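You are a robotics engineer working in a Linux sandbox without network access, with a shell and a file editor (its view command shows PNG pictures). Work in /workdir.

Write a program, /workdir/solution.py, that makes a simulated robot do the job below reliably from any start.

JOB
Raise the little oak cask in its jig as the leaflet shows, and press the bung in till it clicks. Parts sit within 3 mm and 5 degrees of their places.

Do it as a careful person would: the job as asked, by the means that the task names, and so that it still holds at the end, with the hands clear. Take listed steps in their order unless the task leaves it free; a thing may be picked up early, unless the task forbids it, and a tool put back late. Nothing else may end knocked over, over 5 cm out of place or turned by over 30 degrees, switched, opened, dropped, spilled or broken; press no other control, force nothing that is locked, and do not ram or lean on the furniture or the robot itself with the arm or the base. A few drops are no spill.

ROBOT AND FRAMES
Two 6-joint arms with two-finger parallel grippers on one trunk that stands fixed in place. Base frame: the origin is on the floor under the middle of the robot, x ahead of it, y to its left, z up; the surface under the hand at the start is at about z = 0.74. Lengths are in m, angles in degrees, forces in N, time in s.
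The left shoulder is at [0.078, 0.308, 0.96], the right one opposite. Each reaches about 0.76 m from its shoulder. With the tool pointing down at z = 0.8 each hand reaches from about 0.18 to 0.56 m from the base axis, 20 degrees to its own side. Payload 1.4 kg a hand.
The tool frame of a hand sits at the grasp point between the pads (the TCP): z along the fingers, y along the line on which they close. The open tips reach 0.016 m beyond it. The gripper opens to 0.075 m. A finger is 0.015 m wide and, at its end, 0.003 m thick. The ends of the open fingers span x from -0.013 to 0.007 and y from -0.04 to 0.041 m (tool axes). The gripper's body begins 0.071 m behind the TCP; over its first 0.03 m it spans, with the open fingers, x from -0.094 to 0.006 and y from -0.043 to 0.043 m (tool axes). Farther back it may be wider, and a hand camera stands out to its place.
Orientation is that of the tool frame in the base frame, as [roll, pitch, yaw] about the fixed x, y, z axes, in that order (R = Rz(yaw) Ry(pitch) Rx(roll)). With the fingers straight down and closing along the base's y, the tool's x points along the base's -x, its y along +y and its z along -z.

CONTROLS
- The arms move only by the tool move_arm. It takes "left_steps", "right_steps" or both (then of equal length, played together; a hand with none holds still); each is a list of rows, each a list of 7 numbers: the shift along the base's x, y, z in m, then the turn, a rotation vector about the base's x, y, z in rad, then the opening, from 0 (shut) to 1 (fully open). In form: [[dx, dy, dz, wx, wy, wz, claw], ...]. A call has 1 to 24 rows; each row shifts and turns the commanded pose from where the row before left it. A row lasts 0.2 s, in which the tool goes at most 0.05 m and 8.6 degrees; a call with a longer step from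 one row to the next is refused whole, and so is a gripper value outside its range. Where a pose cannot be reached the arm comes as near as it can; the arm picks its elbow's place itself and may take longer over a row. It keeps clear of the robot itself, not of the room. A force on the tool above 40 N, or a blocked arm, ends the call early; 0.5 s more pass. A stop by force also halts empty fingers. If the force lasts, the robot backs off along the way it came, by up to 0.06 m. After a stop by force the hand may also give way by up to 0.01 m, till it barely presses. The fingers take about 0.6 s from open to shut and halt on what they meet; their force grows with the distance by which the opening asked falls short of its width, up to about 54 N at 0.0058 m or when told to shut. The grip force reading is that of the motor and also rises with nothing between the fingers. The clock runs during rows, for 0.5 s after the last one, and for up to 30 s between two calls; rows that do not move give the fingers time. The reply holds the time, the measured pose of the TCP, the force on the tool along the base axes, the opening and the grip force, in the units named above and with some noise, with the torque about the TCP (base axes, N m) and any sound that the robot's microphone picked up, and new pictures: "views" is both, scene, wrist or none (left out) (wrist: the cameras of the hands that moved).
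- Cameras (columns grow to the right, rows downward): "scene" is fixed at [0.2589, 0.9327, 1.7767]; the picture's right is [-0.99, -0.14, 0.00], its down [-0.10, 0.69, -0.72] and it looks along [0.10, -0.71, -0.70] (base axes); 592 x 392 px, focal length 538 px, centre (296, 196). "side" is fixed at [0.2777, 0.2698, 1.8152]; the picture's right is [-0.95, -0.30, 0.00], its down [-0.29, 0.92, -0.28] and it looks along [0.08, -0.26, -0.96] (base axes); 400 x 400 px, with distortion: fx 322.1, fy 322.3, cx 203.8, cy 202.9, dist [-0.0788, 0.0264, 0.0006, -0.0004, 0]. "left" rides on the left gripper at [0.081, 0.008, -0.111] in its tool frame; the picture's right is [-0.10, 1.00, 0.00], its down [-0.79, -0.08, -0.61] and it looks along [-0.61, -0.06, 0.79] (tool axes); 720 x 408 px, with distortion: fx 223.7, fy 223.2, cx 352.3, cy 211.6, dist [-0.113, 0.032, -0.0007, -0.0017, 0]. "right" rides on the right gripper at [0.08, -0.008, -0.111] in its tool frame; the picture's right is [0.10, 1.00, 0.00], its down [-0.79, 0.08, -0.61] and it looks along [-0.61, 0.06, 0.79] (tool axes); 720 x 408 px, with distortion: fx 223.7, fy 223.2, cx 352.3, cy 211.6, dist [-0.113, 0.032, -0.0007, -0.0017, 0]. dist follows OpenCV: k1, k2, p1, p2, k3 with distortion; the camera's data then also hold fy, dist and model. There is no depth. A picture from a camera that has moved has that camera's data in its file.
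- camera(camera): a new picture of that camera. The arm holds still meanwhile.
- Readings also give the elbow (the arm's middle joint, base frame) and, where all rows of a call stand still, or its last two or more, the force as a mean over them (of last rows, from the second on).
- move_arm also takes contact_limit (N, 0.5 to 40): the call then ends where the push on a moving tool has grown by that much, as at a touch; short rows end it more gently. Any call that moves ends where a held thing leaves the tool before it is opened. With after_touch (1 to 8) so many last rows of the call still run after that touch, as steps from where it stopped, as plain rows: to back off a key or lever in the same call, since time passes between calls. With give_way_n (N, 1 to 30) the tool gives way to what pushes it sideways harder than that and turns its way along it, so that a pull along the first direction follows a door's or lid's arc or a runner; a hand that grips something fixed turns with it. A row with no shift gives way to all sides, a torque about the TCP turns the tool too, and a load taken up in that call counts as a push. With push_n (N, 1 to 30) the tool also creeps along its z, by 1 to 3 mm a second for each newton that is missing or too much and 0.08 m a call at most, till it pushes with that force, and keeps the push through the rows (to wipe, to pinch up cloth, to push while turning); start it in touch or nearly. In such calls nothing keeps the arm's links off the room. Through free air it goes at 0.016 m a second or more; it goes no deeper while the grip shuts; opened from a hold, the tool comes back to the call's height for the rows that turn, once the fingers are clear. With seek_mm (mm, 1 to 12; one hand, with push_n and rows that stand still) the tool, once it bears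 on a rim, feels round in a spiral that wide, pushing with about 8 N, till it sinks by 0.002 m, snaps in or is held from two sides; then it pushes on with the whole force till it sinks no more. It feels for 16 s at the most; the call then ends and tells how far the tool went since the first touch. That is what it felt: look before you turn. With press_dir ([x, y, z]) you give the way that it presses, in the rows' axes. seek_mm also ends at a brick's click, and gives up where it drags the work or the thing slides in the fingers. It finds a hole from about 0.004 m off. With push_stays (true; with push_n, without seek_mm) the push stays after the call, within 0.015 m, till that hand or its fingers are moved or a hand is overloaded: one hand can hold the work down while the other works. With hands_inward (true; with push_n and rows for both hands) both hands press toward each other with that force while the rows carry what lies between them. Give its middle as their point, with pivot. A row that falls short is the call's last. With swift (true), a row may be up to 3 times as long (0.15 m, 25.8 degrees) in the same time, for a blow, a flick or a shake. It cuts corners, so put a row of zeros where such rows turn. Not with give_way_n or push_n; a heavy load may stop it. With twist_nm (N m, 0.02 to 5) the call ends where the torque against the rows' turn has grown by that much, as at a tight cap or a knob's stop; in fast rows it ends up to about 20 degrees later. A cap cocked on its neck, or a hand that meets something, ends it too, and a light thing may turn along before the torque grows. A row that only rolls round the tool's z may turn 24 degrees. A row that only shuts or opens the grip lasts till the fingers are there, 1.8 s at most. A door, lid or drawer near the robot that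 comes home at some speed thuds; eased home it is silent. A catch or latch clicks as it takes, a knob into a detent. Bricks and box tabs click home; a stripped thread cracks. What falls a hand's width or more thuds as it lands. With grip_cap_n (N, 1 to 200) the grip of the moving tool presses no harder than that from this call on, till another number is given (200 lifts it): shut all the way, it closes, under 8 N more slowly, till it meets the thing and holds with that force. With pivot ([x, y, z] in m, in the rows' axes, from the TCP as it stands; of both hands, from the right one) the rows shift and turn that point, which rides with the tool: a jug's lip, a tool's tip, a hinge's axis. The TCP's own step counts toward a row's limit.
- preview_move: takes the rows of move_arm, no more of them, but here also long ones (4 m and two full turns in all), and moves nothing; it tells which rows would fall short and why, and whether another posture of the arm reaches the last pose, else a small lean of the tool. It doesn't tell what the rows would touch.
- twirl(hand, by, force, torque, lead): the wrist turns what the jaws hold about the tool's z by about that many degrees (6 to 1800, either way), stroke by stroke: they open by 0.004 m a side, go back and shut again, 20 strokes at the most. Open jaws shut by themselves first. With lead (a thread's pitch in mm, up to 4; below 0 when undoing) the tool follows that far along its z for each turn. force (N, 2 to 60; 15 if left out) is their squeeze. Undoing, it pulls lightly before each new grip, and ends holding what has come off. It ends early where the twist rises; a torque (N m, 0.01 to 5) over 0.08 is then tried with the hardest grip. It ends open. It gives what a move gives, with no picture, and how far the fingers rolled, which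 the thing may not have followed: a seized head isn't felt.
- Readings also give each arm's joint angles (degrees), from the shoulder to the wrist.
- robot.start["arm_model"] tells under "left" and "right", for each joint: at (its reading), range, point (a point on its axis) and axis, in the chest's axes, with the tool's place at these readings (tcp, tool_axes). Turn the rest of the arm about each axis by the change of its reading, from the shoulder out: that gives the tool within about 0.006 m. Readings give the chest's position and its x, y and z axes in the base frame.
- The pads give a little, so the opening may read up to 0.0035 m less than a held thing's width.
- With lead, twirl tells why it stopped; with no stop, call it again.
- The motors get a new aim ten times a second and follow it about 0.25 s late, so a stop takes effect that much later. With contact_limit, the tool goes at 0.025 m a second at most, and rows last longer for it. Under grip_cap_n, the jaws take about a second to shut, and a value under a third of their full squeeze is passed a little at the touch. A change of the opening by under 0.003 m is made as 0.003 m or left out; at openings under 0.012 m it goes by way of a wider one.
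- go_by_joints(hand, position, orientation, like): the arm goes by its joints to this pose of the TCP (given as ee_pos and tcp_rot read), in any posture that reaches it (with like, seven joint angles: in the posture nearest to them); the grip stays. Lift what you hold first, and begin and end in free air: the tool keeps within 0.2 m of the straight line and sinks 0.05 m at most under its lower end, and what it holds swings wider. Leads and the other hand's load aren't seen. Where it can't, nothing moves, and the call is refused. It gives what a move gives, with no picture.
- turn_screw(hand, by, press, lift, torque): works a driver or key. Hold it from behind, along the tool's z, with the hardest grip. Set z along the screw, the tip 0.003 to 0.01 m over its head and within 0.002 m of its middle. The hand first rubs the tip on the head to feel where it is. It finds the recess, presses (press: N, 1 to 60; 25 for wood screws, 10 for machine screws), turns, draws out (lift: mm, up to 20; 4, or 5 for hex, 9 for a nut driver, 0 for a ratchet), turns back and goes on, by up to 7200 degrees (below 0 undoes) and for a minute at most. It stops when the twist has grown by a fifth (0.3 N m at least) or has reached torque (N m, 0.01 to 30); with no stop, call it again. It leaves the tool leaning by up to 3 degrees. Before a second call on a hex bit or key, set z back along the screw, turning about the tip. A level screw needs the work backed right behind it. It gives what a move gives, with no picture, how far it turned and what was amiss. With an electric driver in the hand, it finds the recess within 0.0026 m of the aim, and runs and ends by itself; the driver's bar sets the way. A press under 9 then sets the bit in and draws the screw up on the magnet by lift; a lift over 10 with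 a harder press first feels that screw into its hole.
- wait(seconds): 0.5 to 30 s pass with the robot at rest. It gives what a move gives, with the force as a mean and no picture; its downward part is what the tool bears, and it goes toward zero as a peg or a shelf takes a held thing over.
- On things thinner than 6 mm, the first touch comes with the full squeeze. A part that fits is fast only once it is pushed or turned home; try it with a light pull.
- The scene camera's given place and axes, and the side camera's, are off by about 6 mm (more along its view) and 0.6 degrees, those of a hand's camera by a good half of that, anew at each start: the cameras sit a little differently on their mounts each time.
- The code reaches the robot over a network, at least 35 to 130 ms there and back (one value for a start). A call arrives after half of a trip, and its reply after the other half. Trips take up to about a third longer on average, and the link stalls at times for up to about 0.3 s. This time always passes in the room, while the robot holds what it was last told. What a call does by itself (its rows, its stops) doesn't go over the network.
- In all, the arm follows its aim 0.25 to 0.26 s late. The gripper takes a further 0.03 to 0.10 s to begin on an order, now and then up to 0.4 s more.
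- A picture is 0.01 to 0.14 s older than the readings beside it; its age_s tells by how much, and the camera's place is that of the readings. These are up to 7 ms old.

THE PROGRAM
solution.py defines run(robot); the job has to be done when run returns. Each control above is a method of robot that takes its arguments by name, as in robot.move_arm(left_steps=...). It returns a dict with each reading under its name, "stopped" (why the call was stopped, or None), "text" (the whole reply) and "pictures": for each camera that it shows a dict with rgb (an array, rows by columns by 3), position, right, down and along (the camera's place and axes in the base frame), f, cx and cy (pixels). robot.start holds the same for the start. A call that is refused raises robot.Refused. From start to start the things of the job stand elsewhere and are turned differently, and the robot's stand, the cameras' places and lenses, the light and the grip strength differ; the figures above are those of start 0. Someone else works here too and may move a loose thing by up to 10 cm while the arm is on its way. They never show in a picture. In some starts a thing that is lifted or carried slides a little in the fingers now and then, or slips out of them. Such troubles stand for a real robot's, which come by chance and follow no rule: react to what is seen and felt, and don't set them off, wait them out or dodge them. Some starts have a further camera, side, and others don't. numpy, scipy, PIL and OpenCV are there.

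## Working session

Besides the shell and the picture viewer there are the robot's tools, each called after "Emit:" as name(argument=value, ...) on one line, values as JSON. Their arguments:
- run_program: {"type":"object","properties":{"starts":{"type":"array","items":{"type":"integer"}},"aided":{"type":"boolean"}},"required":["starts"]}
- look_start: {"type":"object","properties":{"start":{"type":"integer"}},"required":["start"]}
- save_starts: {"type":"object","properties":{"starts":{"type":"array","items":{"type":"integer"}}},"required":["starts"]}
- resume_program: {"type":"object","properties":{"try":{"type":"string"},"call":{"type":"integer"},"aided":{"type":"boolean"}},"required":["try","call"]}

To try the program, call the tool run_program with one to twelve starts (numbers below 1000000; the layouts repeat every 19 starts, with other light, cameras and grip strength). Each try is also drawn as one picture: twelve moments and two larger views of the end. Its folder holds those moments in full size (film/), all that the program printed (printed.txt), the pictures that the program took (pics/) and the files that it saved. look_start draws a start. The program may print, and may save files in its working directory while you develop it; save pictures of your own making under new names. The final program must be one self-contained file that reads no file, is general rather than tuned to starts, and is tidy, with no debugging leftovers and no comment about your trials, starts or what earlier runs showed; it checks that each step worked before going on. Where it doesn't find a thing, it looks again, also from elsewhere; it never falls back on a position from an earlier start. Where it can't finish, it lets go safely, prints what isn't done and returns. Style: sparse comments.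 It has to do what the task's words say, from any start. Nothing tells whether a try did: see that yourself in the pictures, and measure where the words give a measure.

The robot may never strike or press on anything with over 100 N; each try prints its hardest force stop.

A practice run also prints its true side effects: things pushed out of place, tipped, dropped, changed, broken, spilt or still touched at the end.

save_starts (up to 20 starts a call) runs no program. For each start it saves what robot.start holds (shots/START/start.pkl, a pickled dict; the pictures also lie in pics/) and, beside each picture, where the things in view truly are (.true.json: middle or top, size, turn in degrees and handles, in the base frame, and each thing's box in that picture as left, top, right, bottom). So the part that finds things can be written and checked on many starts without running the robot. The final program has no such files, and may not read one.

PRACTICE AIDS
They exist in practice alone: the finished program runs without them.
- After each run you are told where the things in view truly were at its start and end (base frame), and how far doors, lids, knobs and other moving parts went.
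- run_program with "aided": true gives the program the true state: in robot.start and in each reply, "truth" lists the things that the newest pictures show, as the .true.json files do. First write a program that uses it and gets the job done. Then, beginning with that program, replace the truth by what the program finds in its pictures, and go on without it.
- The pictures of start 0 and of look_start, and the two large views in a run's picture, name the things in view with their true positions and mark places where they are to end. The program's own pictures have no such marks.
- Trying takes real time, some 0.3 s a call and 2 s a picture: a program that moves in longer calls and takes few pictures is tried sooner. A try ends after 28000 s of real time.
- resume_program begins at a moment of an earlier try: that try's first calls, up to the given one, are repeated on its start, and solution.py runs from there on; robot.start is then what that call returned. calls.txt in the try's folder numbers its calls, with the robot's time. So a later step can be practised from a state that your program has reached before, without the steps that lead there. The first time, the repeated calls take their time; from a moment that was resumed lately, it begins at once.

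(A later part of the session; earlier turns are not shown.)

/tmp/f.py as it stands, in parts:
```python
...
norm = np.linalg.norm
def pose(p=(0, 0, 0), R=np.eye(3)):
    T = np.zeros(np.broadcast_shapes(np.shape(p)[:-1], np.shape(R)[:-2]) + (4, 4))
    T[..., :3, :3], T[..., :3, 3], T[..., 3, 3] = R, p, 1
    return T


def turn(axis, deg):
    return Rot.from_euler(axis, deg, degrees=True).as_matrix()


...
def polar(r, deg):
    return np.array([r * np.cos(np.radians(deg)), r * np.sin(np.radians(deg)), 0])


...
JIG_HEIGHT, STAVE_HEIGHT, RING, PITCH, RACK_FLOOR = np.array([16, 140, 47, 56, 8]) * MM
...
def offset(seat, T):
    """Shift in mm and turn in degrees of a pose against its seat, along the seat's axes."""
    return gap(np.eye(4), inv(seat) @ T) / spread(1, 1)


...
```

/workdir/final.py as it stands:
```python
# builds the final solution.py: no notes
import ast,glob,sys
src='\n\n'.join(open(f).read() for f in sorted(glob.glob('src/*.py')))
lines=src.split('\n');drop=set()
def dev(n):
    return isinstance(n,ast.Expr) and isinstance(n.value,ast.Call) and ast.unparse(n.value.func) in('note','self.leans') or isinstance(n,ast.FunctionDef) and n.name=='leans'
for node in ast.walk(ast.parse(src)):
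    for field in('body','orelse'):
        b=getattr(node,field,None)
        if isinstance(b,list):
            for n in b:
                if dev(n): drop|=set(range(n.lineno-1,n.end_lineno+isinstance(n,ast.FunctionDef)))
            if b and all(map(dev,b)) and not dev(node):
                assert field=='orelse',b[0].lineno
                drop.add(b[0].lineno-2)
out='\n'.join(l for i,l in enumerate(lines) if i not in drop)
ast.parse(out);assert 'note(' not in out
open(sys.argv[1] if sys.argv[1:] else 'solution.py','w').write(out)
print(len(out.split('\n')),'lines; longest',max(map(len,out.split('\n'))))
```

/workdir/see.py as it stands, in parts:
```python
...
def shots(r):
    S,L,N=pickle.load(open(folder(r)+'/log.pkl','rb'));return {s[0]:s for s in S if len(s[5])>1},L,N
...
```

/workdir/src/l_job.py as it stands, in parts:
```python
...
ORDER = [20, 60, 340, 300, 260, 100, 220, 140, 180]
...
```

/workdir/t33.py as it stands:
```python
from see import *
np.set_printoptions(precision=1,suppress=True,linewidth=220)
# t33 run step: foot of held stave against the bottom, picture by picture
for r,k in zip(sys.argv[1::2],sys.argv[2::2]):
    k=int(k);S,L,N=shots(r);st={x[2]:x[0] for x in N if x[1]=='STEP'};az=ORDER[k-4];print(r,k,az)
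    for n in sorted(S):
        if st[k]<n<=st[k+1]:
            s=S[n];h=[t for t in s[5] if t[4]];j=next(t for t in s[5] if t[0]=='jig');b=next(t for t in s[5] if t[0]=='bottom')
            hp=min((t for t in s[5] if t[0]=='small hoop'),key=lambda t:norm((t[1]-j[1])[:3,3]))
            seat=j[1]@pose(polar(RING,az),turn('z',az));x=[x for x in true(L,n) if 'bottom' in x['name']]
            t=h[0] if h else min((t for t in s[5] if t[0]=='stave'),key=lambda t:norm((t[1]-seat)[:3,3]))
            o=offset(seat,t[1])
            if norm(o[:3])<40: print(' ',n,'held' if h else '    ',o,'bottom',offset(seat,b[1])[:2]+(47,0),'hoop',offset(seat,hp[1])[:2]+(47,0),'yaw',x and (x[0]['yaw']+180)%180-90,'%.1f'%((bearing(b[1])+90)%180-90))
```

```bash
cd /workdir && export OMP_NUM_THREADS=1 && python3 final.py /tmp/final_030.py && cp -r src src_old7 && cat t28.py; python3 t28.py 029; python3 t28.py 030; python3 t29.py 030
```

```text
1875 lines; longest 137
from see import *
np.set_printoptions(precision=1,suppress=True,linewidth=220)
for f in sorted(glob.glob('runs/'+sys.argv[1]+'*')):
    r=f[5:]
    try: S,L,N=shots(r)
    except Exception as e: continue
    last={}
    for n in range(len(L)//3,len(L)+1):
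        for x in true(L,n):
            c=np.array(x['centre'])-(.5415,-.05,0)
            if norm(c[:2])<.07:
                az=np.degrees(np.arctan2(c[1],c[0]));k=(round((az-20)/40)*40+20)%360
                if 'stave' in x['name']: last[k]='%5.1f/%4.1f/%2d'%(np.radians(wrap(az-k))*51,norm(c[:2])*1000,wrap(x['yaw']-k-90))
                if 'bottom' in x['name']: last[999]='bottom yaw %s'%x['yaw']
    print(r.ljust(12),*[last[k] for k in sorted(last)])
029_start19    0.3/51.7/ 0  -0.9/51.4/ 0  -0.5/51.7/-1  -1.3/51.4/-1  -1.0/50.5/-1   0.5/50.7/ 1   1.2/49.6/ 1   1.5/50.5/ 1   0.6/51.4/ 1 bottom yaw -89.0
029_start20    0.7/50.8/-1  -0.1/50.9/-1  -1.5/51.5/-2  -2.7/51.3/-2  -3.0/51.6/-2  -0.2/50.1/ 1   0.1/49.7/ 1   0.6/50.0/ 0   1.2/50.1/-1 bottom yaw -90.0
029_start21    0.7/50.8/ 1  -0.1/50.9/ 0  -0.5/51.7/ 0  -1.3/51.4/-1  -1.0/50.5/-1  -0.2/50.1/ 0   1.3/50.6/ 1   1.5/50.5/ 1   1.6/51.1/ 1 bottom yaw -91.0
029_start23   -0.3/50.5/ 0  -0.9/51.4/-1  -1.3/50.6/-1  -1.2/50.0/-1  -1.0/50.5/-2   1.3/51.4/ 1   0.5/51.7/ 1   0.1/50.9/ 0   0.3/50.5/ 0 bottom yaw -96.0
029_start24   -0.6/51.4/-1  -0.9/51.4/-1  -1.5/51.5/ 0  -1.3/51.4/-1  -2.0/50.5/-2  -0.9/50.8/-1   0.3/50.7/ 0   0.6/50.0/ 0   0.3/50.5/ 0 bottom yaw -91.0
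029_start25    0.3/51.7/ 0  -0.9/51.4/ 0  -1.5/51.5/ 0  -2.0/50.6/-1  -2.0/50.5/-2  -0.2/50.1/-1   0.1/49.7/-1   1.5/50.5/-1   0.6/51.4/ 0 bottom yaw -93.0
029_start26    0.7/50.8/-1   0.4/51.7/-1  -1.6/52.5/-2  -2.7/51.3/-2  -3.0/50.6/-2  -2.3/51.0/ 0  -0.9/49.9/ 0   0.6/50.0/ 0   1.2/50.1/-1 bottom yaw -88.0
029_start28    0.3/51.7/ 1  -0.1/50.9/ 0  -0.5/51.7/ 0  -0.5/50.7/-1  -1.0/50.5/-1  -0.9/50.8/-2   2.3/50.4/ 1   1.5/50.5/ 1   0.6/51.4/ 1 bottom yaw -87.0
029_start34   -0.6/51.4/-2  -1.5/50.5/-2  -2.4/51.4/-2  -2.7/51.3/-2  -2.0/50.5/-2  -0.9/50.8/ 0  -0.9/49.9/ 0  -0.8/50.4/-1  -0.7/50.8/-2 bottom yaw -92.0
029_start35   -0.6/51.4/-1  -1.5/50.5/-1  -2.3/50.4/-2  -2.0/50.6/-2  -3.0/50.6/-3   0.5/50.7/ 0   0.3/50.7/ 0   0.1/50.9/-1  -0.7/50.8/-1 bottom yaw -89.0
029_start36   -1.2/50.1/ 0  -1.5/50.5/-1  -1.3/50.6/-2  -1.3/51.4/-2  -1.0/50.5/-3   0.5/50.7/ 1   0.5/51.7/ 0  -0.4/51.7/ 0  -0.7/50.8/ 0 bottom yaw -90.0
029_start37   -0.3/50.5/ 0  -0.1/50.9/-1  -0.3/50.7/-1  -0.5/50.7/-1   0.0/51.5/ 0   1.3/51.4/ 2   0.5/51.7/ 1   0.1/50.9/ 0   0.3/50.5/ 0 bottom yaw -98.0
030_start22   -0.6/51.4/-1  -0.9/51.4/-2  -1.5/51.5/-2  -3.4/52.0/-2  -4.0/50.7/-3  -0.9/50.8/ 0   0.1/49.7/ 0   0.6/50.0/ 0   0.3/50.5/-1 bottom yaw -93.0
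030_start27    0.7/50.8/ 0  -0.9/51.4/-1  -1.5/51.5/-1  -2.0/52.0/-2  -3.0/50.6/-2   1.2/50.0/ 1   1.3/50.6/ 1   0.9/51.4/ 1   0.6/51.4/ 0 bottom yaw -90.0
030_start29   -1.6/51.1/-1  -1.5/50.5/-1  -2.3/50.4/-1  -2.0/50.6/-2  -2.0/50.5/-3   0.5/50.7/ 0   0.3/50.7/ 1   0.1/50.9/ 0  -0.7/50.8/-1 bottom yaw -92.0
030_start30   -1.6/51.1/-2  -0.9/51.4/-2  -2.4/51.4/-3  -3.4/52.0/-3  -4.0/51.7/-4  -1.5/51.6/-1   0.1/49.7/-1  -0.8/50.4/-1  -0.7/50.8/-1 bottom yaw -95.0
030_start31   -0.9/49.2/ 1 bottom yaw -90.0
030_start32   -0.3/50.5/ 0  -0.9/51.4/-1  -1.5/51.5/-1  -2.0/50.6/-1  -2.1/49.5/-1  -0.1/51.5/ 0   1.3/50.6/ 1   0.6/50.0/ 1   0.6/51.4/ 0 bottom yaw -92.0
030_start33   -0.6/51.4/ 1  -1.5/50.5/ 0  -1.3/50.6/ 0  -0.5/50.7/-1   0.0/50.5/-1   2.0/50.6/ 0   1.5/51.5/ 1   0.6/50.0/ 1   0.6/51.4/ 1 bottom yaw -87.0
030_start36   -1.6/51.1/-1  -1.5/50.5/-1  -1.3/50.6/-2  -1.3/51.4/-2  -2.0/51.5/-3   1.3/51.4/ 1   0.3/50.7/ 1   0.1/50.9/ 0  -0.7/50.8/-1 bottom yaw -88.0
030_start45   -0.3/50.5/ 0  -0.1/50.9/-1  -0.5/51.7/-1  -1.3/51.4/-1  -1.0/50.5/-1   1.3/51.4/ 2   1.5/51.5/ 2   0.1/50.9/ 1   0.3/50.5/ 0 bottom yaw -90.0
030_start48   -0.6/51.4/-1  -0.9/51.4/-2  -1.5/51.5/-2  -3.4/52.0/-3  -4.0/50.7/-3   0.5/50.7/ 1   0.3/50.7/ 1   0.1/50.9/ 0   0.3/50.5/-1 bottom yaw -93.0
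030_start49   -0.6/51.4/-1  -1.5/50.5/-1  -1.3/50.6/-1  -2.0/50.6/-2  -2.0/50.5/-2   1.2/50.0/ 0   0.3/50.7/ 0   0.1/50.9/ 0   0.6/51.4/-1 bottom yaw -87.0
030_start55   -1.2/50.1/-1  -1.5/50.5/-1  -1.3/50.6/-1  -0.5/50.7/-2  -1.0/50.5/-1   0.5/50.7/ 0   0.3/50.7/ 0  -0.8/50.4/ 0  -0.7/50.8/ 0 bottom yaw -91.0
030_start22  jig -0.2    0/ 0.3    0/ 0.6   -3/-2.6   -4/-3.6   -4/-3.6   -3/-3.3   -2/-3.8   -2/-3.9   -3/-2.8   -3/-3.5   -3/-1.1
030_start27  jig -0.3   -1/-1.0   -1/-0.7   -2/-0.8   -2/-2.1   -2/-1.3   -1/-1.3   -1/-2.1   -1/-1.6    1/ 0.5    1/ 0.1    0/-0.3
030_start29  jig -0.4   -2/-2.0   -2/-1.7   -1/-2.0   -5/-4.4   -5/-4.3   -5/-5.2   -5/-5.0   -4/-4.1   -3/-2.9   -2/-1.9   -2/-0.9
030_start30  jig -0.3   -1/-0.8   -1/-0.7   -5/-4.9   -5/-5.4   -5/-4.8   -5/-5.0   -5/-4.9   -5/-5.0   -5/-4.5   -5/-4.4   -5/-1.3
030_start31  jig -0.1    0/-0.5    0/-0.0    0/-0.6
030_start32  jig 0.2    0/ 0.3    0/ 0.7    0/ 0.2    0/ 0.3    0/-0.1    0/-0.3    0/-0.8    0/-0.2    0/ 0.5   -1/-1.4   -2/-0.2
030_start33  jig -0.1   -1/-0.5   -1/-0.3    0/-0.7   -1/-0.7   -1/-0.6   -1/-0.8   -1/-1.5    2/-1.0    1/ 0.5    2/ 0.4    3/ 0.0
030_start36  jig 0.1    0/-0.1    0/ 0.5    0/-0.3    0/ 0.2    0/ 0.2    1/ 0.9    1/ 0.2    1/ 1.1    1/ 1.8    2/ 1.3    2/ 0.4
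030_start45  jig -0.4    0/-0.5    0/-0.4    2/ 0.8    2/ 1.0    2/ 1.9    2/ 1.5    2/ 0.9    2/ 1.8    3/ 2.2    3/ 1.1    0/-0.0
030_start48  jig -0.4   -1/-0.9   -1/-0.7   -2/-2.5   -2/-2.4   -2/-2.4   -2/-2.7   -2/-2.8   -2/-2.6   -3/-3.1   -4/-3.7   -3/-1.1
030_start49  jig -0.2    0/ 0.2    0/ 0.3    2/ 1.4    2/ 1.7    2/-0.8    2/ 1.5    2/ 1.0    3/ 2.7    3/ 2.2    3/ 1.7    3/ 0.4
030_start55  jig 0.1   -1/-0.5   -1/-0.3   -1/-0.9   -1/-0.7   -1/-0.3   -1/-1.0   -1/-1.3   -1/-0.5   -1/-0.6   -1/-1.4   -1/-0.4
```

```bash
cd /workdir && export OMP_NUM_THREADS=1 && tail -8 runs/030_start31/notes.txt | cut -c1-200; cat slips.py; python3 see.py 030_start31 194,197,200,203,205 - 0 2
```

```text
185 STEP 5 (60,) 70
185 plan 1.841 left stave [503.1 260. ] lean 35 [0.  1.8 0. ]
195 grip stave [ 0.5  0.   1.  -0.   0.1  0. ] 0.0084
197 held stave 0.896 68 0.0084 [ -0.7   3.4 145.4 107.  107.  -33.9]
198 way [0.1] [-0.4  0.   0. ] [-1.4 -0.   3.7] [-7.  -0.7 11. ] [53.3 54.4 66.8]
199 setback stopped in row 6 (left hand): the held thing left the tool; the commanded pose is now the measured one
201 dropped stave [471.9 243.8 834.3] [503.2 259.7 747.9]
205 FAIL Failed('a stave has got away') [('fit', 1863), ('attempt', 1847), ('recover', 1841), ('seek', 1236)]
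from see import *
np.set_printoptions(precision=0,suppress=True,linewidth=200)
for f in sorted(glob.glob('runs/0*/notes.txt')):
    r=f.split('/')[1]
    if r<sys.argv[1]: continue
    try: S,L,N=pickle.load(open(f'runs/{r}/log.pkl','rb'))
    except Exception as e: continue
    base=N[0][0];grips=[n for n in N if n[1]=='grip'];out=[]
    for i,(k,a) in enumerate(L):
        if a['stopped'] and 'left the tool' in a['stopped']:
            h='left' if 'left_steps' in k else 'right';g=[n for n in grips if n[0]<=base+i]
            if g:
                b=L[g[-1][0]-base-1][1];out.append(f"{g[-1][2]} #{len(g)} after {a['time_s']-b['time_s']:.1f}s {(np.array(a[h+'_ee_pos'])-b[h+'_ee_pos'])*1000}")
            else: out.append('?')
    print(r,len(grips),'grips',out)
```

View /workdir/v/a.png

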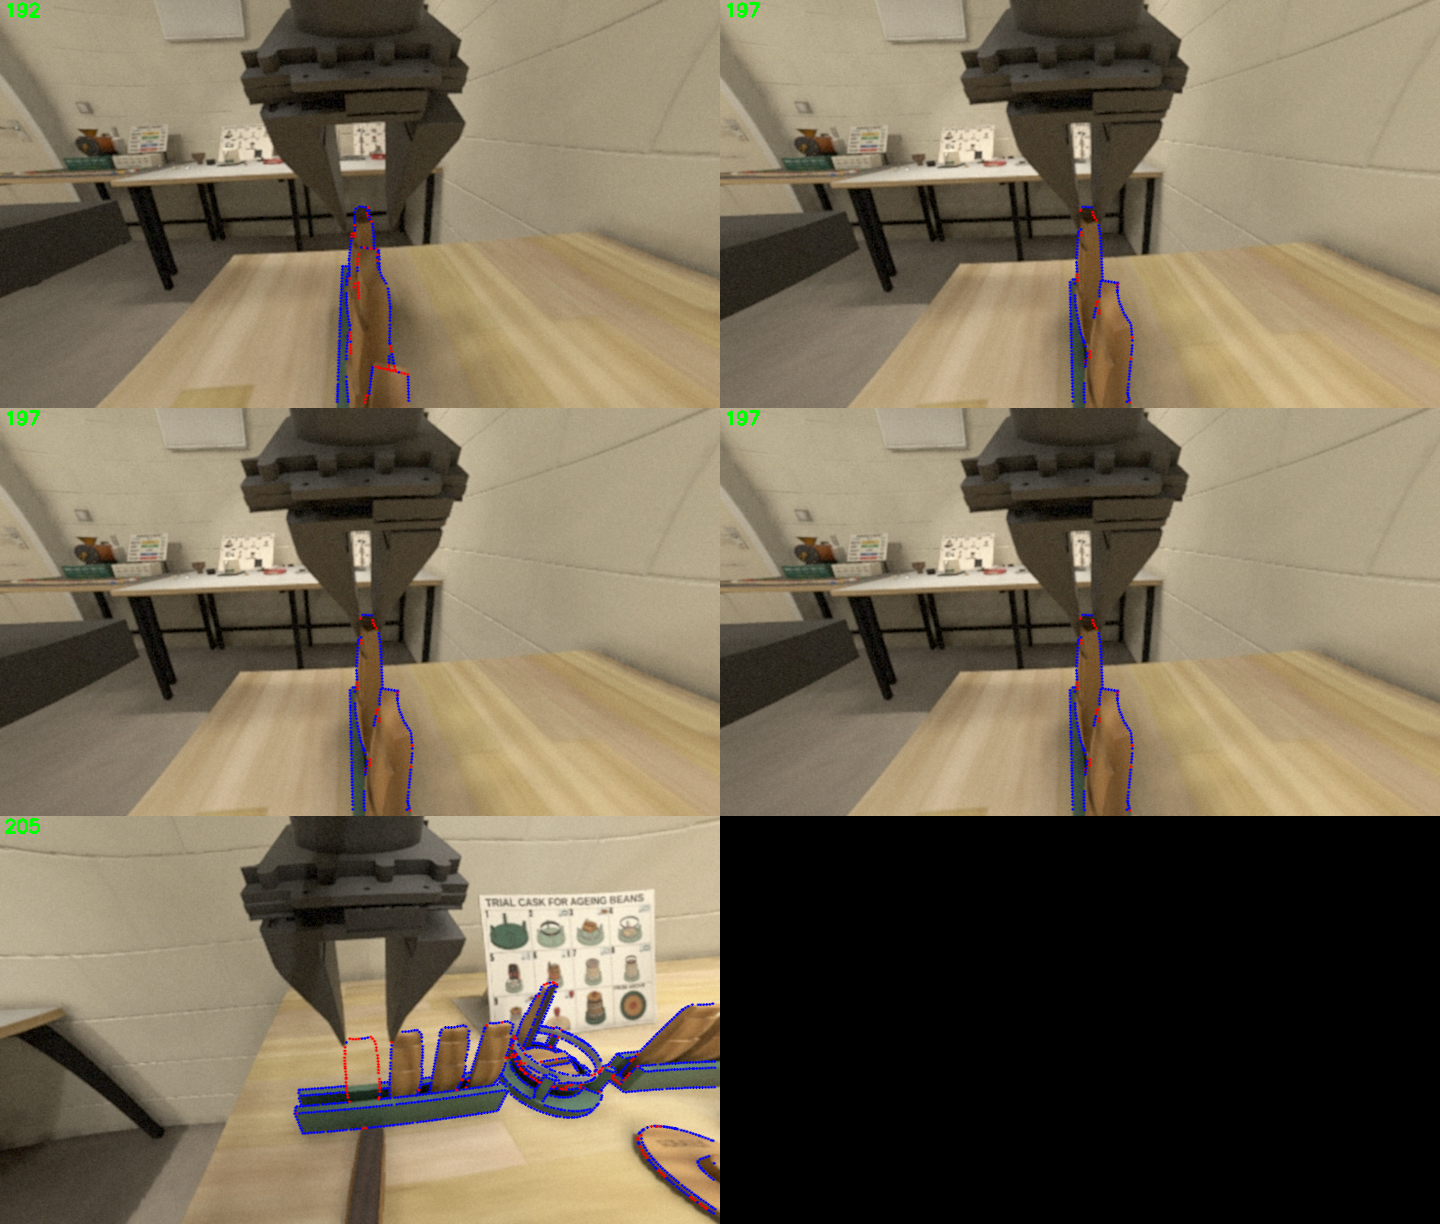

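```bash
cd /workdir && export OMP_NUM_THREADS=1 && python3 slips.py 014 | grep -v "\[\]$" | cut -c1-200; python3 slips.py 028 | wc -l; grep -h "dropped" runs/02[89]*/notes.txt runs/030*/notes.txt
```

```text
017_start3 1 grips ['small hoop #1 after 2.1s [ 1.  1. 41.]']
020_start2 14 grips ['stave #8 after 2.0s [-1. -0. 23.]']
021_start3 5 grips ['stave #4 after 4.3s [-13.  -1.  46.]', 'stave #5 after 23.7s [-68. -24. 111.]']
021_start7 6 grips ['large hoop #3 after 2.2s [ 2. -0. 41.]']
022_start6 3 grips ['head #1 after 5.8s [ 3.  0. 47.]']
023_start8 1 grips ['head #1 after 55.1s [ 171. -390.    6.]']
024_start0 14 grips ['small hoop #14 after 58.0s [209. 375. 151.]']
024_start11 25 grips ['bottom #2 after 6.0s [ 3. -1. 50.]', 'bottom #3 after 9.4s [ 64. -35.  90.]', 'bottom #4 after 5.8s [ 3. -0. 49.]', 'large hoop #17 after 6.2s [ 6. -4. 47.]']
024_start8 10 grips ['stave #5 after 1.9s [ 2.  1. 36.]']
027_start11 2 grips ['head #1 after 9.8s [-3. 12. 82.]']
028_start10 17 grips ['stave #9 after 2.1s [-4.  0. 25.]']
028_start12 17 grips ['stave #8 after 1.9s [ 1.  0. 26.]']
028_start13 17 grips ['stave #10 after 1.7s [ 2. -1. 26.]']
028_start3 17 grips ['stave #4 after 2.3s [-6. -1. 25.]']
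028_start8 22 grips ['large hoop #13 after 2.4s [ 0.  1. 20.]', 'large hoop #15 after 1.7s [-2.  3. 19.]', 'large hoop #16 after 10.3s [20. 46. 74.]', 'small hoop #19 after 1.7s [-1.  0. 19.]']
029_start19 18 grips ['small hoop #1 after 9.0s [ 46. -94.  94.]', 'small hoop #15 after 1.9s [-0. -0. 20.]']
029_start20 17 grips ['stave #10 after 1.8s [-1. -3. 27.]']
029_start25 17 grips ['stave #11 after 1.9s [ 1.  1. 26.]', 'small hoop #15 after 76.5s [192. 383. 161.]']
030_start27 17 grips ['stave #9 after 5.0s [ 0.  2. 51.]']
030_start30 17 grips ['large hoop #3 after 1.8s [ 2.  0. 20.]']
030_start31 5 grips ['stave #5 after 11.5s [-50. -12.  85.]']
030_start32 16 grips ['small hoop #14 after 36.5s [168. 387. 160.]']
030_start48 17 grips ['stave #8 after 2.4s [ 2.  0. 28.]']
030_start49 17 grips ['small hoop #14 after 5.5s [ 3. -0. 49.]']
34
437 dropped stave [ 512.3 -256.4  772.3] [ 510.7 -256.2  747.8]
362 dropped stave [506.3 149.6 773.5] [503.3 148.9 748.2]
476 dropped stave [516.4 207.2 774.2] [510.8 206.7 747.9]
829 dropped bung [524.5 -49.3 884.7] [ 546.1 -466.1  740.2]
967 dropped bung [529.1 -47.  904.6] [533.4 -44.4 904.1]
151 dropped stave [509.8 316.9 772.8] [507.2 315.  748. ]
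616 dropped large hoop [ 389.6 -243.   760.3] [ 389.8 -243.4  740.1]
648 dropped large hoop [ 380.7 -235.7  758.8] [ 381.1 -236.8  740.5]
668 dropped large hoop [ 390.7 -196.9  811.6] [ 372.6 -239.3  740.2]
751 dropped small hoop [ 398.8 -382.7  758.1] [ 398.9 -382.1  740. ]
33 dropped small hoop [430.3  72.1 839.1] [384.3 159.6 740.2]
635 dropped small hoop [ 392.5 -431.3  758.9] [ 392.8 -430.3  740.1]
410 dropped stave [508.8  91.  773.7] [505.5  91.9 748.1]
501 dropped stave [ 514.8 -251.7  772.4] [ 506.3 -251.   747.7]
729 dropped small hoop [540.5 -53.9 895.1] [ 391.8 -434.5  739.9]
397 dropped stave [ 511.  -198.   797.6] [ 506.7 -197.8  747.7]
101 dropped large hoop [403.8 295.  759.6] [402.8 295.2 740.1]
201 dropped stave [471.9 243.8 834.3] [503.2 259.7 747.9]
654 dropped small hoop [539.7 -43.6 897.4] [ 413.3 -448.   739.9]
330 dropped stave [518.7 197.1 775.2] [514.  195.3 747.9]
650 dropped small hoop [ 414.6 -426.7  786.4] [ 413.4 -427.   739.9]
```

```bash
cd /workdir && export OMP_NUM_THREADS=1 && python3 t33.py 030_start22 4 030_start30 4 029_start37 4 030_start29 5 030_start45 4 030_start49 4 029_start23 10 030_start33 9 | grep -v "^ *[0-9]* *\[-1[01]\.\|^ *[0-9]* *\[ -9"
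```

```text
030_start22 4 20
  143 held [-2.2  1.4 22.4 -3.  -1.5 -0.6] bottom [-0.1  0.1] hoop [-0.7  0.6] yaw 0.0 0.0
  151 held [-2.5  0.8 15.4 -2.5 -0.6  0.2] bottom [-0.6  0.1] hoop [-0.7  0.6] yaw 1.0 0.2
  153 held [ 0.  -0.5 21.5 -2.7 -1.3 -0.2] bottom [-0.7  0.4] hoop [-0.8  0.8] yaw 1.0 0.3
  155 held [-0.6 -1.3 22.  -2.8 -1.2 -0.1] bottom [-0.7  0.2] hoop [-0.7  0.9] yaw 1.0 0.3
  156 held [-0.6 -1.  22.1 -2.7 -1.1 -0.1] bottom [-0.7  0.2] hoop [-0.7  0.9] yaw 1.0 0.3
  164 held [-0.4 -0.8 12.3 -2.5 -0.9 -0.8] bottom [-1. -0.] hoop [-0.7  0.9] yaw -3.0 -0.0
  165 held [-0.3 -0.7 12.3 -2.4 -0.9 -0.8] bottom [-1.  -0.2] hoop [-0.8  0.9] yaw -3.0 -0.3
  171 held [-1.  -0.8  5.1 -2.1 -0.6 -1.6] bottom [-1.   0.3] hoop [-0.6  0.7] yaw -3.0 -2.6
  175      [-0.6 -0.3 -0.   0.1  0.  -1.5] bottom [-1.1  0.3] hoop [-0.5  0.9] yaw -3.0 -2.6
030_start30 4 20
  169 held [-3.4 -0.  23.8 -5.4 -1.4 -0.6] bottom [-0.1  0.1] hoop [-1.1  0.3] yaw -1.0 -0.8
  177 held [-2.3 -0.8 21.6 -5.5 -2.  -1.3] bottom [-0.3  0. ] hoop [-0.9  0.3] yaw -1.0 -1.3
  185 held [-1.2  0.3 20.4 -5.2 -2.  -0.3] bottom [-0.4 -0.1] hoop [-0.9  0.3] yaw -1.0 -1.6
  193 held [-1.5  2.  17.2 -4.8 -2.   0.4] bottom [-0.5 -0.2] hoop [-0.9  0.4] yaw -1.0 -1.8
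  194 held [-1.5  2.2 17.2 -4.8 -2.   0.4] bottom [-0.5 -0.3] hoop [-1.   0.4] yaw -1.0 -1.8
  200 held [ 0.3  0.  14.2 -4.9 -2.1  0.4] bottom [-0.9 -0.3] hoop [-0.9  0.4] yaw -5.0 -2.7
  201 held [ 0.4  0.1 14.2 -4.9 -2.1  0.4] bottom [-0.9 -0.3] hoop [-0.9  0.4] yaw -5.0 -4.2
  209 held [-0.4 -1.3  7.5 -5.  -1.9  0.3] bottom [-1.  -0.4] hoop [-0.8  0.2] yaw -5.0 -5.3
  213      [-0.7 -0.6  0.   0.5  1.5 -2.7] bottom [-1.1 -0.5] hoop [-0.6  0.3] yaw -5.0 -4.9
029_start37 4 20
  160 held [-0.9  2.4 22.6 -2.8  0.1 -0.2] bottom [-0.3 -0.4] hoop [-1.   0.5] yaw -3.0 -2.5
  168 held [-4.2  1.7 19.5 -3.2  0.6 -0.2] bottom [-0.7  0. ] hoop [-0.9  0.5] yaw -4.0 -3.4
  175 held [-0.5 -0.9 21.  -3.7 -0.3 -0.2] bottom [-0.6  0.3] hoop [-0.8  0.5] yaw -4.0 -3.6
  176 held [-0.6 -0.9 21.1 -3.8 -0.3 -0.2] bottom [-0.7  0.4] hoop [-0.8  0.5] yaw -4.0 -3.6
  180 held [-0.3  1.5 11.6 -2.9 -0.4  0. ] bottom [-0.7  0.3] hoop [-0.9  0.5] yaw -6.0 -4.6
  181 held [-0.3  1.4 11.7 -2.9 -0.4  0. ] bottom [-0.8  0.3] hoop [-0.9  0.5] yaw -6.0 -5.0
  184 held [-0.9 -0.2  5.  -2.9 -0.1 -0.1] bottom [-0.8  0.3] hoop [-1.   0.4] yaw -6.0 -5.1
  188      [-0.9 -0.1 -0.  -0.8  0.  -0.4] bottom [-0.9  0.3] hoop [-0.9  0.5] yaw -6.0 -5.1
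030_start29 5 60
  246 held [-1.6  6.  23.4 -3.1 -0.   3.1] bottom [-0.8  0.4] hoop [-0.  -0.1] yaw -1.0 -1.8
  254 held [-1.   1.  21.3 -3.5 -0.  -0.2] bottom [-0.8  0.3] hoop [-0.1  0. ] yaw -1.0 -1.8
  257 held [ 0.7 -0.6 21.4 -3.7 -0.2 -0.6] bottom [-0.8  0.4] hoop [-0.1  0.1] yaw -1.0 -1.8
  265 held [-1.5  0.4 23.  -3.2  0.1 -0.9] bottom [-0.8  0.3] hoop [-0.3  0.1] yaw -1.0 -1.8
  266 held [-1.5  0.5 23.  -3.2  0.1 -1. ] bottom [-0.7  0.3] hoop [-0.3  0.1] yaw -1.0 -1.8
  272 held [ 0.4  1.4 12.5 -2.5 -0.  -0.5] bottom [-0.8  0.3] hoop [-0.2  0.2] yaw -1.0 -1.8
  273 held [ 0.2  1.7 12.5 -2.4  0.1 -0.5] bottom [-0.8  0.3] hoop [-0.1  0.3] yaw -1.0 -1.7
  281 held [-1.  -0.5  7.4 -1.8  0.2 -0.6] bottom [-1.  -0.1] hoop [-0.   0.3] yaw -5.0 -3.6
  285      [ 0.7 -0.6  0.   0.1  0.9 -2.2] bottom [-0.6 -0.3] hoop [-0.3  0.1] yaw -5.0 -4.4
030_start45 4 20
  169 held [-0.9  1.1 23.7 -3.3 -1.6 -0.2] bottom [0.4 0.1] hoop [-0.8  0.4] yaw 0.0 -0.7
  175 held [-0.6 -0.1 21.1 -3.  -1.6  0.4] bottom [ 0.5 -0.1] hoop [-0.8  0.4] yaw 0.0 -0.6
  176 held [-0.7 -0.2 21.1 -3.  -1.6  0.4] bottom [ 0.5 -0.1] hoop [-0.8  0.3] yaw 0.0 -0.6
  183 held [-0.9 -0.5 13.2 -2.2 -1.  -0.3] bottom [-0.5  0.1] hoop [-0.   0.1] yaw 2.0 0.5
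  184 held [-0.9 -0.4 13.3 -2.2 -1.  -0.3] bottom [-0.7  0.2] hoop [ 0.3 -0. ] yaw 2.0 0.9
  189 held [-0.1 -0.9  6.3 -2.  -0.7 -0.4] bottom [-0.7  0.2] hoop [ 0.5 -0.1] yaw 2.0 0.8
  193      [ 0.2 -0.4 -0.  -0.1  1.3 -0.5] bottom [-0.9  0.1] hoop [ 0.7 -0.1] yaw 2.0 0.8
030_start49 4 20
  160 held [-1.9  2.9 23.8 -2.8 -1.1 -0.6] bottom [-0.5 -0.1] hoop [-0.1  0.7] yaw 0.0 -0.2
  168 held [-3.9 -1.8 20.6 -3.3 -0.1 -0.4] bottom [-0.6 -0.1] hoop [0.  0.7] yaw 0.0 -0.6
  174 held [ 0.5  0.7 19.8 -2.5 -1.3 -0.6] bottom [-0.6 -0.1] hoop [0.  0.7] yaw 0.0 -0.9
  177 held [-1.4 -0.7 20.6 -2.7 -1.1 -1.2] bottom [-0.6 -0.1] hoop [0.1 0.8] yaw 0.0 -0.9
  178 held [-1.5 -0.4 20.7 -2.6 -1.  -1.3] bottom [-0.6 -0. ] hoop [0.1 0.9] yaw 0.0 -0.9
  185 held [-4.1 -0.2 14.1 -2.3  0.9 -0.5] bottom [-2.9  0.5] hoop [0.2 0.6] yaw 2.0 1.2
  186 held [-4.5 -0.4 14.3 -2.4  1.1 -0.6] bottom [-2.8  0.5] hoop [0.4 0.5] yaw 2.0 1.1
  192 held [-0.2 -1.5  8.8 -1.5 -0.8 -1.4] bottom [-2.7  0.5] hoop [0.4 0.4] yaw 2.0 1.1
  196      [-0.5 -0.8 -0.   0.5  0.2 -3.3] bottom [-3. -0.] hoop [0.7 0.4] yaw 2.0 1.4
029_start23 10 220
  411 held [ 0.1 -3.9 23.2  1.4 -0.  -3.6] bottom [0.4 0.4] hoop [ 0.1 -0.3] yaw -2.0 -1.9
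  419 held [-2.9 -2.  20.7  1.3  0.7 -1.5] bottom [0.4 0.5] hoop [ 0.1 -0.3] yaw -2.0 -1.9
  421 held [ 0.7 -1.2 20.9  1.6  0.4 -1.8] bottom [0.4 0.5] hoop [ 0.2 -0.3] yaw -2.0 -1.9
  422 held [ 0.7 -0.9 20.9  1.7  0.4 -1.7] bottom [0.5 0.5] hoop [ 0.2 -0.2] yaw -2.0 -2.0
  430 held [-0.8 -1.8 12.7  1.1  0.7 -2. ] bottom [-1.2  1.1] hoop [ 0.3 -0.3] yaw -5.0 -4.5
  431 held [-1.1 -1.8 12.9  1.1  0.8 -2.1] bottom [-1.1  1.4] hoop [ 0.2 -0.3] yaw -5.0 -4.2
  438 held [0.2 0.2 7.3 1.  0.2 0.1] bottom [-1.4  1.7] hoop [ 0.2 -0.3] yaw -5.0 -4.0
  442      [ 0.1  0.3 -0.   0.1  0.1 -1.2] bottom [-1.2  1.7] hoop [ 0.2 -0.3] yaw -5.0 -4.0
030_start33 9 100
  429 held [-0.7  2.2 22.4  0.   0.2  3.1] bottom [0.1 0.8] hoop [ 0.3 -0.3] yaw -1.0 -0.9
  435 held [-0.7  0.2 19.7 -0.1 -0.1  0.6] bottom [0.1 0.9] hoop [ 0.1 -0.4] yaw -1.0 -0.7
  437 held [ 0.2 -0.1 19.9 -0.1 -0.3  0.3] bottom [0.1 0.9] hoop [ 0.1 -0.5] yaw -1.0 -0.6
  438 held [ 0.3 -0.3 19.9 -0.1 -0.3  0.4] bottom [0.2 0.9] hoop [ 0.1 -0.5] yaw -1.0 -0.6
  441 held [ 1.  -0.5 13.5  0.3 -0.2  0.3] bottom [-2.   0.2] hoop [ 0.1 -0.5] yaw 1.0 0.5
  442 held [ 1.1 -0.6 13.7  0.3 -0.2  0.3] bottom [-1.9  0.2] hoop [ 0.  -0.4] yaw 1.0 0.6
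  447 held [-0.1 -0.4  5.4  0.7 -0.1 -1.4] bottom [-1.   0.4] hoop [ 0.6 -0.9] yaw 2.0 -0.8
  451      [-0.2 -0.2 -0.  -0.9  1.3  2. ] bottom [-1.   0.4] hoop [ 0.5 -0.8] yaw 2.0 -1.0
```

```bash
cd /workdir && export OMP_NUM_THREADS=1 && cat > t34.py <<'E'
from see import *
np.set_printoptions(precision=1,suppress=True,linewidth=220)
A=[]
for f in sorted(glob.glob('runs/029*')+glob.glob('runs/030*')):
    r=f[5:];S,L,N=shots(r);st={x[2]:x[0] for x in N if x[1]=='STEP'};row=[]
    for k in (4,5,6,7,8,9,10,11,12):
        if k+1 not in st: break
        az=ORDER[k-4];n=[x[0] for x in N if x[1]=='stair' and st[k]<x[0]<st[k+1] and x[2]==21][-1]
        s=S[max(j for j in S if j<=n)];j=next(t for t in s[5] if t[0]=='jig');b=next(t for t in s[5] if t[0]=='bottom')
        hp=min((t for t in s[5] if t[0]=='small hoop'),key=lambda t:norm((t[1]-j[1])[:3,3]));seat=j[1]@pose(polar(RING,az),turn('z',az))
        row+=[offset(seat,hp[1])[0]+47,offset(seat,b[1])[0]+47]
    if len(row)==18: A.append(row);print(r,np.array(row))
print(np.mean(A,0),np.std(A,0),sep='\n')
E
python3 t34.py; grep -h "let go small hoop\|let go bottom" runs/030*/notes.txt | awk '$1<130' | cut -c1-100
```

```text
029_start19 [-0.7  0.1  0.2 -0.3 -0.1 -0.9 -0.  -0.1 -0.1 -1.1 -0.1  0.4 -0.3 -0.3 -0.4 -0.3 -0.2  0. ]
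029_start20 [-0.6  0.1 -0.1 -0.5 -1.1 -0.6 -0.5 -0.5 -0.4 -0.   0.8  0.3 -0.5  0.1  0.5  0.2  0.  -0. ]
029_start21 [-0.1 -0.6  0.6 -0.5 -0.8 -0.8 -0.5 -0.4 -0.2 -0.3  0.6  0.4 -0.3  0.6  0.5  0.1  0.2 -0.1]
029_start23 [-0.8 -0.1  0.1 -0.7 -1.  -0.7 -0.3 -0.1  0.1  0.5  0.2  0.2  0.2  0.4 -0.  -0.6 -0.6 -0.6]
029_start24 [-0.1  0.   0.6 -0.1 -0.2  0.1 -0.6 -0.4 -0.3 -0.1  0.4  0.5 -0.5  0.2  0.1  0.2 -0.  -0.2]
029_start25 [-0.2 -0.4  0.4 -0.3 -0.6 -0.7 -0.6 -0.7 -0.  -0.4  0.4  0.4 -0.1  0.2  0.1  0.  -0.1 -0.1]
029_start26 [-0.3 -0.8  0.3 -0.7 -0.7 -0.5 -0.5 -1.3 -0.2 -3.6  0.6  2.6 -0.2 -0.4  0.4 -0.5  0.1 -0.2]
029_start28 [-0.   0.4  0.9 -0.8 -0.3 -0.8 -0.4 -0.3 -0.1 -3.2  0.1  0.8 -0.4 -0.3  0.2 -0.3 -0.1 -0. ]
029_start34 [ 0.1 -0.9  0.6 -0.6 -0.3 -1.  -0.1 -0.1 -0.   0.2  0.3  0.4 -0.3  0.2  0.1 -0.1 -0.  -0.1]
029_start35 [-0.2  0.4  0.8 -0.9 -0.7 -0.5 -0.5  0.1 -0.4  0.6  0.2  0.  -0.3  0.6 -0.1 -0.4 -0.1 -0. ]
029_start36 [-0.6 -0.7 -0.9 -0.6 -0.9 -0.8  0.  -0.3  0.3  0.1 -0.2  0.3  0.  -0.3  0.1 -0.4  0.1 -0.2]
029_start37 [-0.8 -0.6 -0.1 -0.6 -1.4 -0.5 -0.5 -0.2 -0.1 -0.   0.1 -0.1 -0.   0.   0.2 -0.4  0.2 -0.5]
030_start22 [-0.7 -0.7  0.3 -0.8 -0.4 -0.1 -0.3  0.3 -0.1 -2.3  0.4  2.1 -0.4 -0.6  0.1  0.3 -0.  -0.1]
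030_start27 [-0.3 -0.2  0.6 -0.2 -0.1 -0.6 -0.4 -0.1 -0.2 -0.3  0.3  0.7 -0.2 -0.   0.  -0.4 -0.  -0.1]
030_start29 [-0.5 -0.3 -0.3 -0.8  0.1  0.1  0.2  0.6  0.4 -0.1  0.1  0.6 -0.4 -0.2 -0.  -0.5 -0.2 -0.1]
030_start30 [-0.9 -0.5  0.  -1.2 -1.3 -0.4 -0.3 -0.4  0.3 -0.5  0.   0.5 -0.1  0.2 -0.3 -0.2  0.  -0.4]
030_start32 [-0.9 -0.4  0.  -0.7 -1.2 -0.3 -0.4 -0.1 -0.2  0.5  0.4  0.2 -0.   0.4  0.2  0.3  0.2 -0.4]
030_start33 [ 0.2 -0.7  0.3 -0.3  0.2 -0.6  0.3 -0.   0.   0.2  0.1  0.1 -0.4  0.2  0.  -0.6 -0.1  0.2]
030_start36 [-0.5 -0.3 -0.3 -0.7 -1.3 -0.6 -0.6  0.  -0.1 -0.2  0.4  0.5 -0.3 -0.1  0.5 -0.2  0.1 -0.5]
030_start45 [-0.8  0.5  0.6 -0.4  0.2 -0.8  0.3 -0.3  0.   0.3 -0.   0.5  0.1  0.2 -0.3  0.1  0.1 -0. ]
030_start48 [-0.   0.   0.6 -1.  -0.6 -0.5 -0.4 -0.  -0.1  0.  -0.2  0.3 -0.1  0.3  0.3 -0.9  0.1 -0.3]
030_start49 [ 0.1 -0.6  0.7 -1.4  0.3 -1.3  0.2  0.1  0.  -0.2  0.1  0.2 -0.6  0.5 -0.6 -0.9 -0.3 -0. ]
030_start55 [-0.3  0.6  0.4 -0.6 -0.9 -0.7 -0.9 -0.4 -0.2  0.2  0.4  0.3 -0.2  0.4  0.3  0.2 -0.1  0. ]
[-0.4 -0.2  0.3 -0.6 -0.6 -0.6 -0.3 -0.2 -0.1 -0.4  0.2  0.5 -0.2  0.1  0.1 -0.2 -0.  -0.2]
[0.4 0.4 0.4 0.3 0.5 0.3 0.3 0.4 0.2 1.1 0.3 0.6 0.2 0.3 0.3 0.4 0.2 0.2]
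45 let go small hoop 0.9408 284 [ 0.6  0.6  0.  -0.1  0.   0. ]
77 let go bottom 0.9399 219 [-0.3 -0.2  0.  -0.  -0.   0.6]
67 let go small hoop 0.9144 280 [ 0.4  0.   0.1 -0.1  0.  -0.1]
93 let go bottom 0.9674 232 [-0.3  0.2 -0.  -0.  -0.  -0.7]
91 let go small hoop 0.9052 285 [-0.2  0.9  0.  -0.1  0.  -0. ]
128 let go bottom 0.9345 231 [-0.3 -0.5  0.  -0.  -0.  -1.5]
55 let go small hoop 0.8918 288 [ 0.9  0.8  0.  -0.1  0.   0.1]
88 let go bottom 0.9636 234 [-0.3  0.   0.  -0.  -0.  -0.3]
45 let go small hoop 0.8768 304 [ 0.9 -0.9  0.   0.1  0.  -0.1]
77 let go bottom 0.9328 223 [ 0.  -0.4  0.  -0.  -0.  -0.2]
58 let go small hoop 0.9056 309 [ 0.6 -1.1  0.   0.1  0.   0.2]
88 let go bottom 0.9593 241 [ 0.9  0.4 -0.   0.  -0.   0.4]
69 let go small hoop 0.9324 276 [-0.5  0.5  0.1 -0.1  0.  -0.2]
110 let go bottom 0.9638 220 [-0.8  0.4 -0.  -0.  -0.  -0.2]
54 let go small hoop 0.9267 282 [ 0.7  0.2  0.  -0.1  0.   0.3]
81 let go bottom 0.9627 230 [-0.1 -0.2  0.  -0.  -0.  -0.1]
75 let go small hoop 0.9024 300 [ 0.5  0.6  0.  -0.1  0.  -0.3]
103 let go bottom 0.9395 240 [-0.2 -0.1 -0.  -0.   0.   0.1]
73 let go small hoop 0.9199 290 [ 0.1  0.2  0.  -0.1  0.   0.4]
105 let go bottom 0.972 229 [ 0.1 -0.3  0.  -0.  -0.  -0.3]
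69 let go small hoop 0.9131 284 [ 0.2 -0.   0.  -0.1  0.   0.2]
96 let go bottom 0.9709 231 [-0.6 -0.4  0.  -0.  -0.   0.5]
62 let go small hoop 0.9032 280 [ 0.3 -0.   0.  -0.1  0.   0.4]
91 let go bottom 0.9422 222 [ 0.1  0.1  0.  -0.  -0.  -0.6]
```

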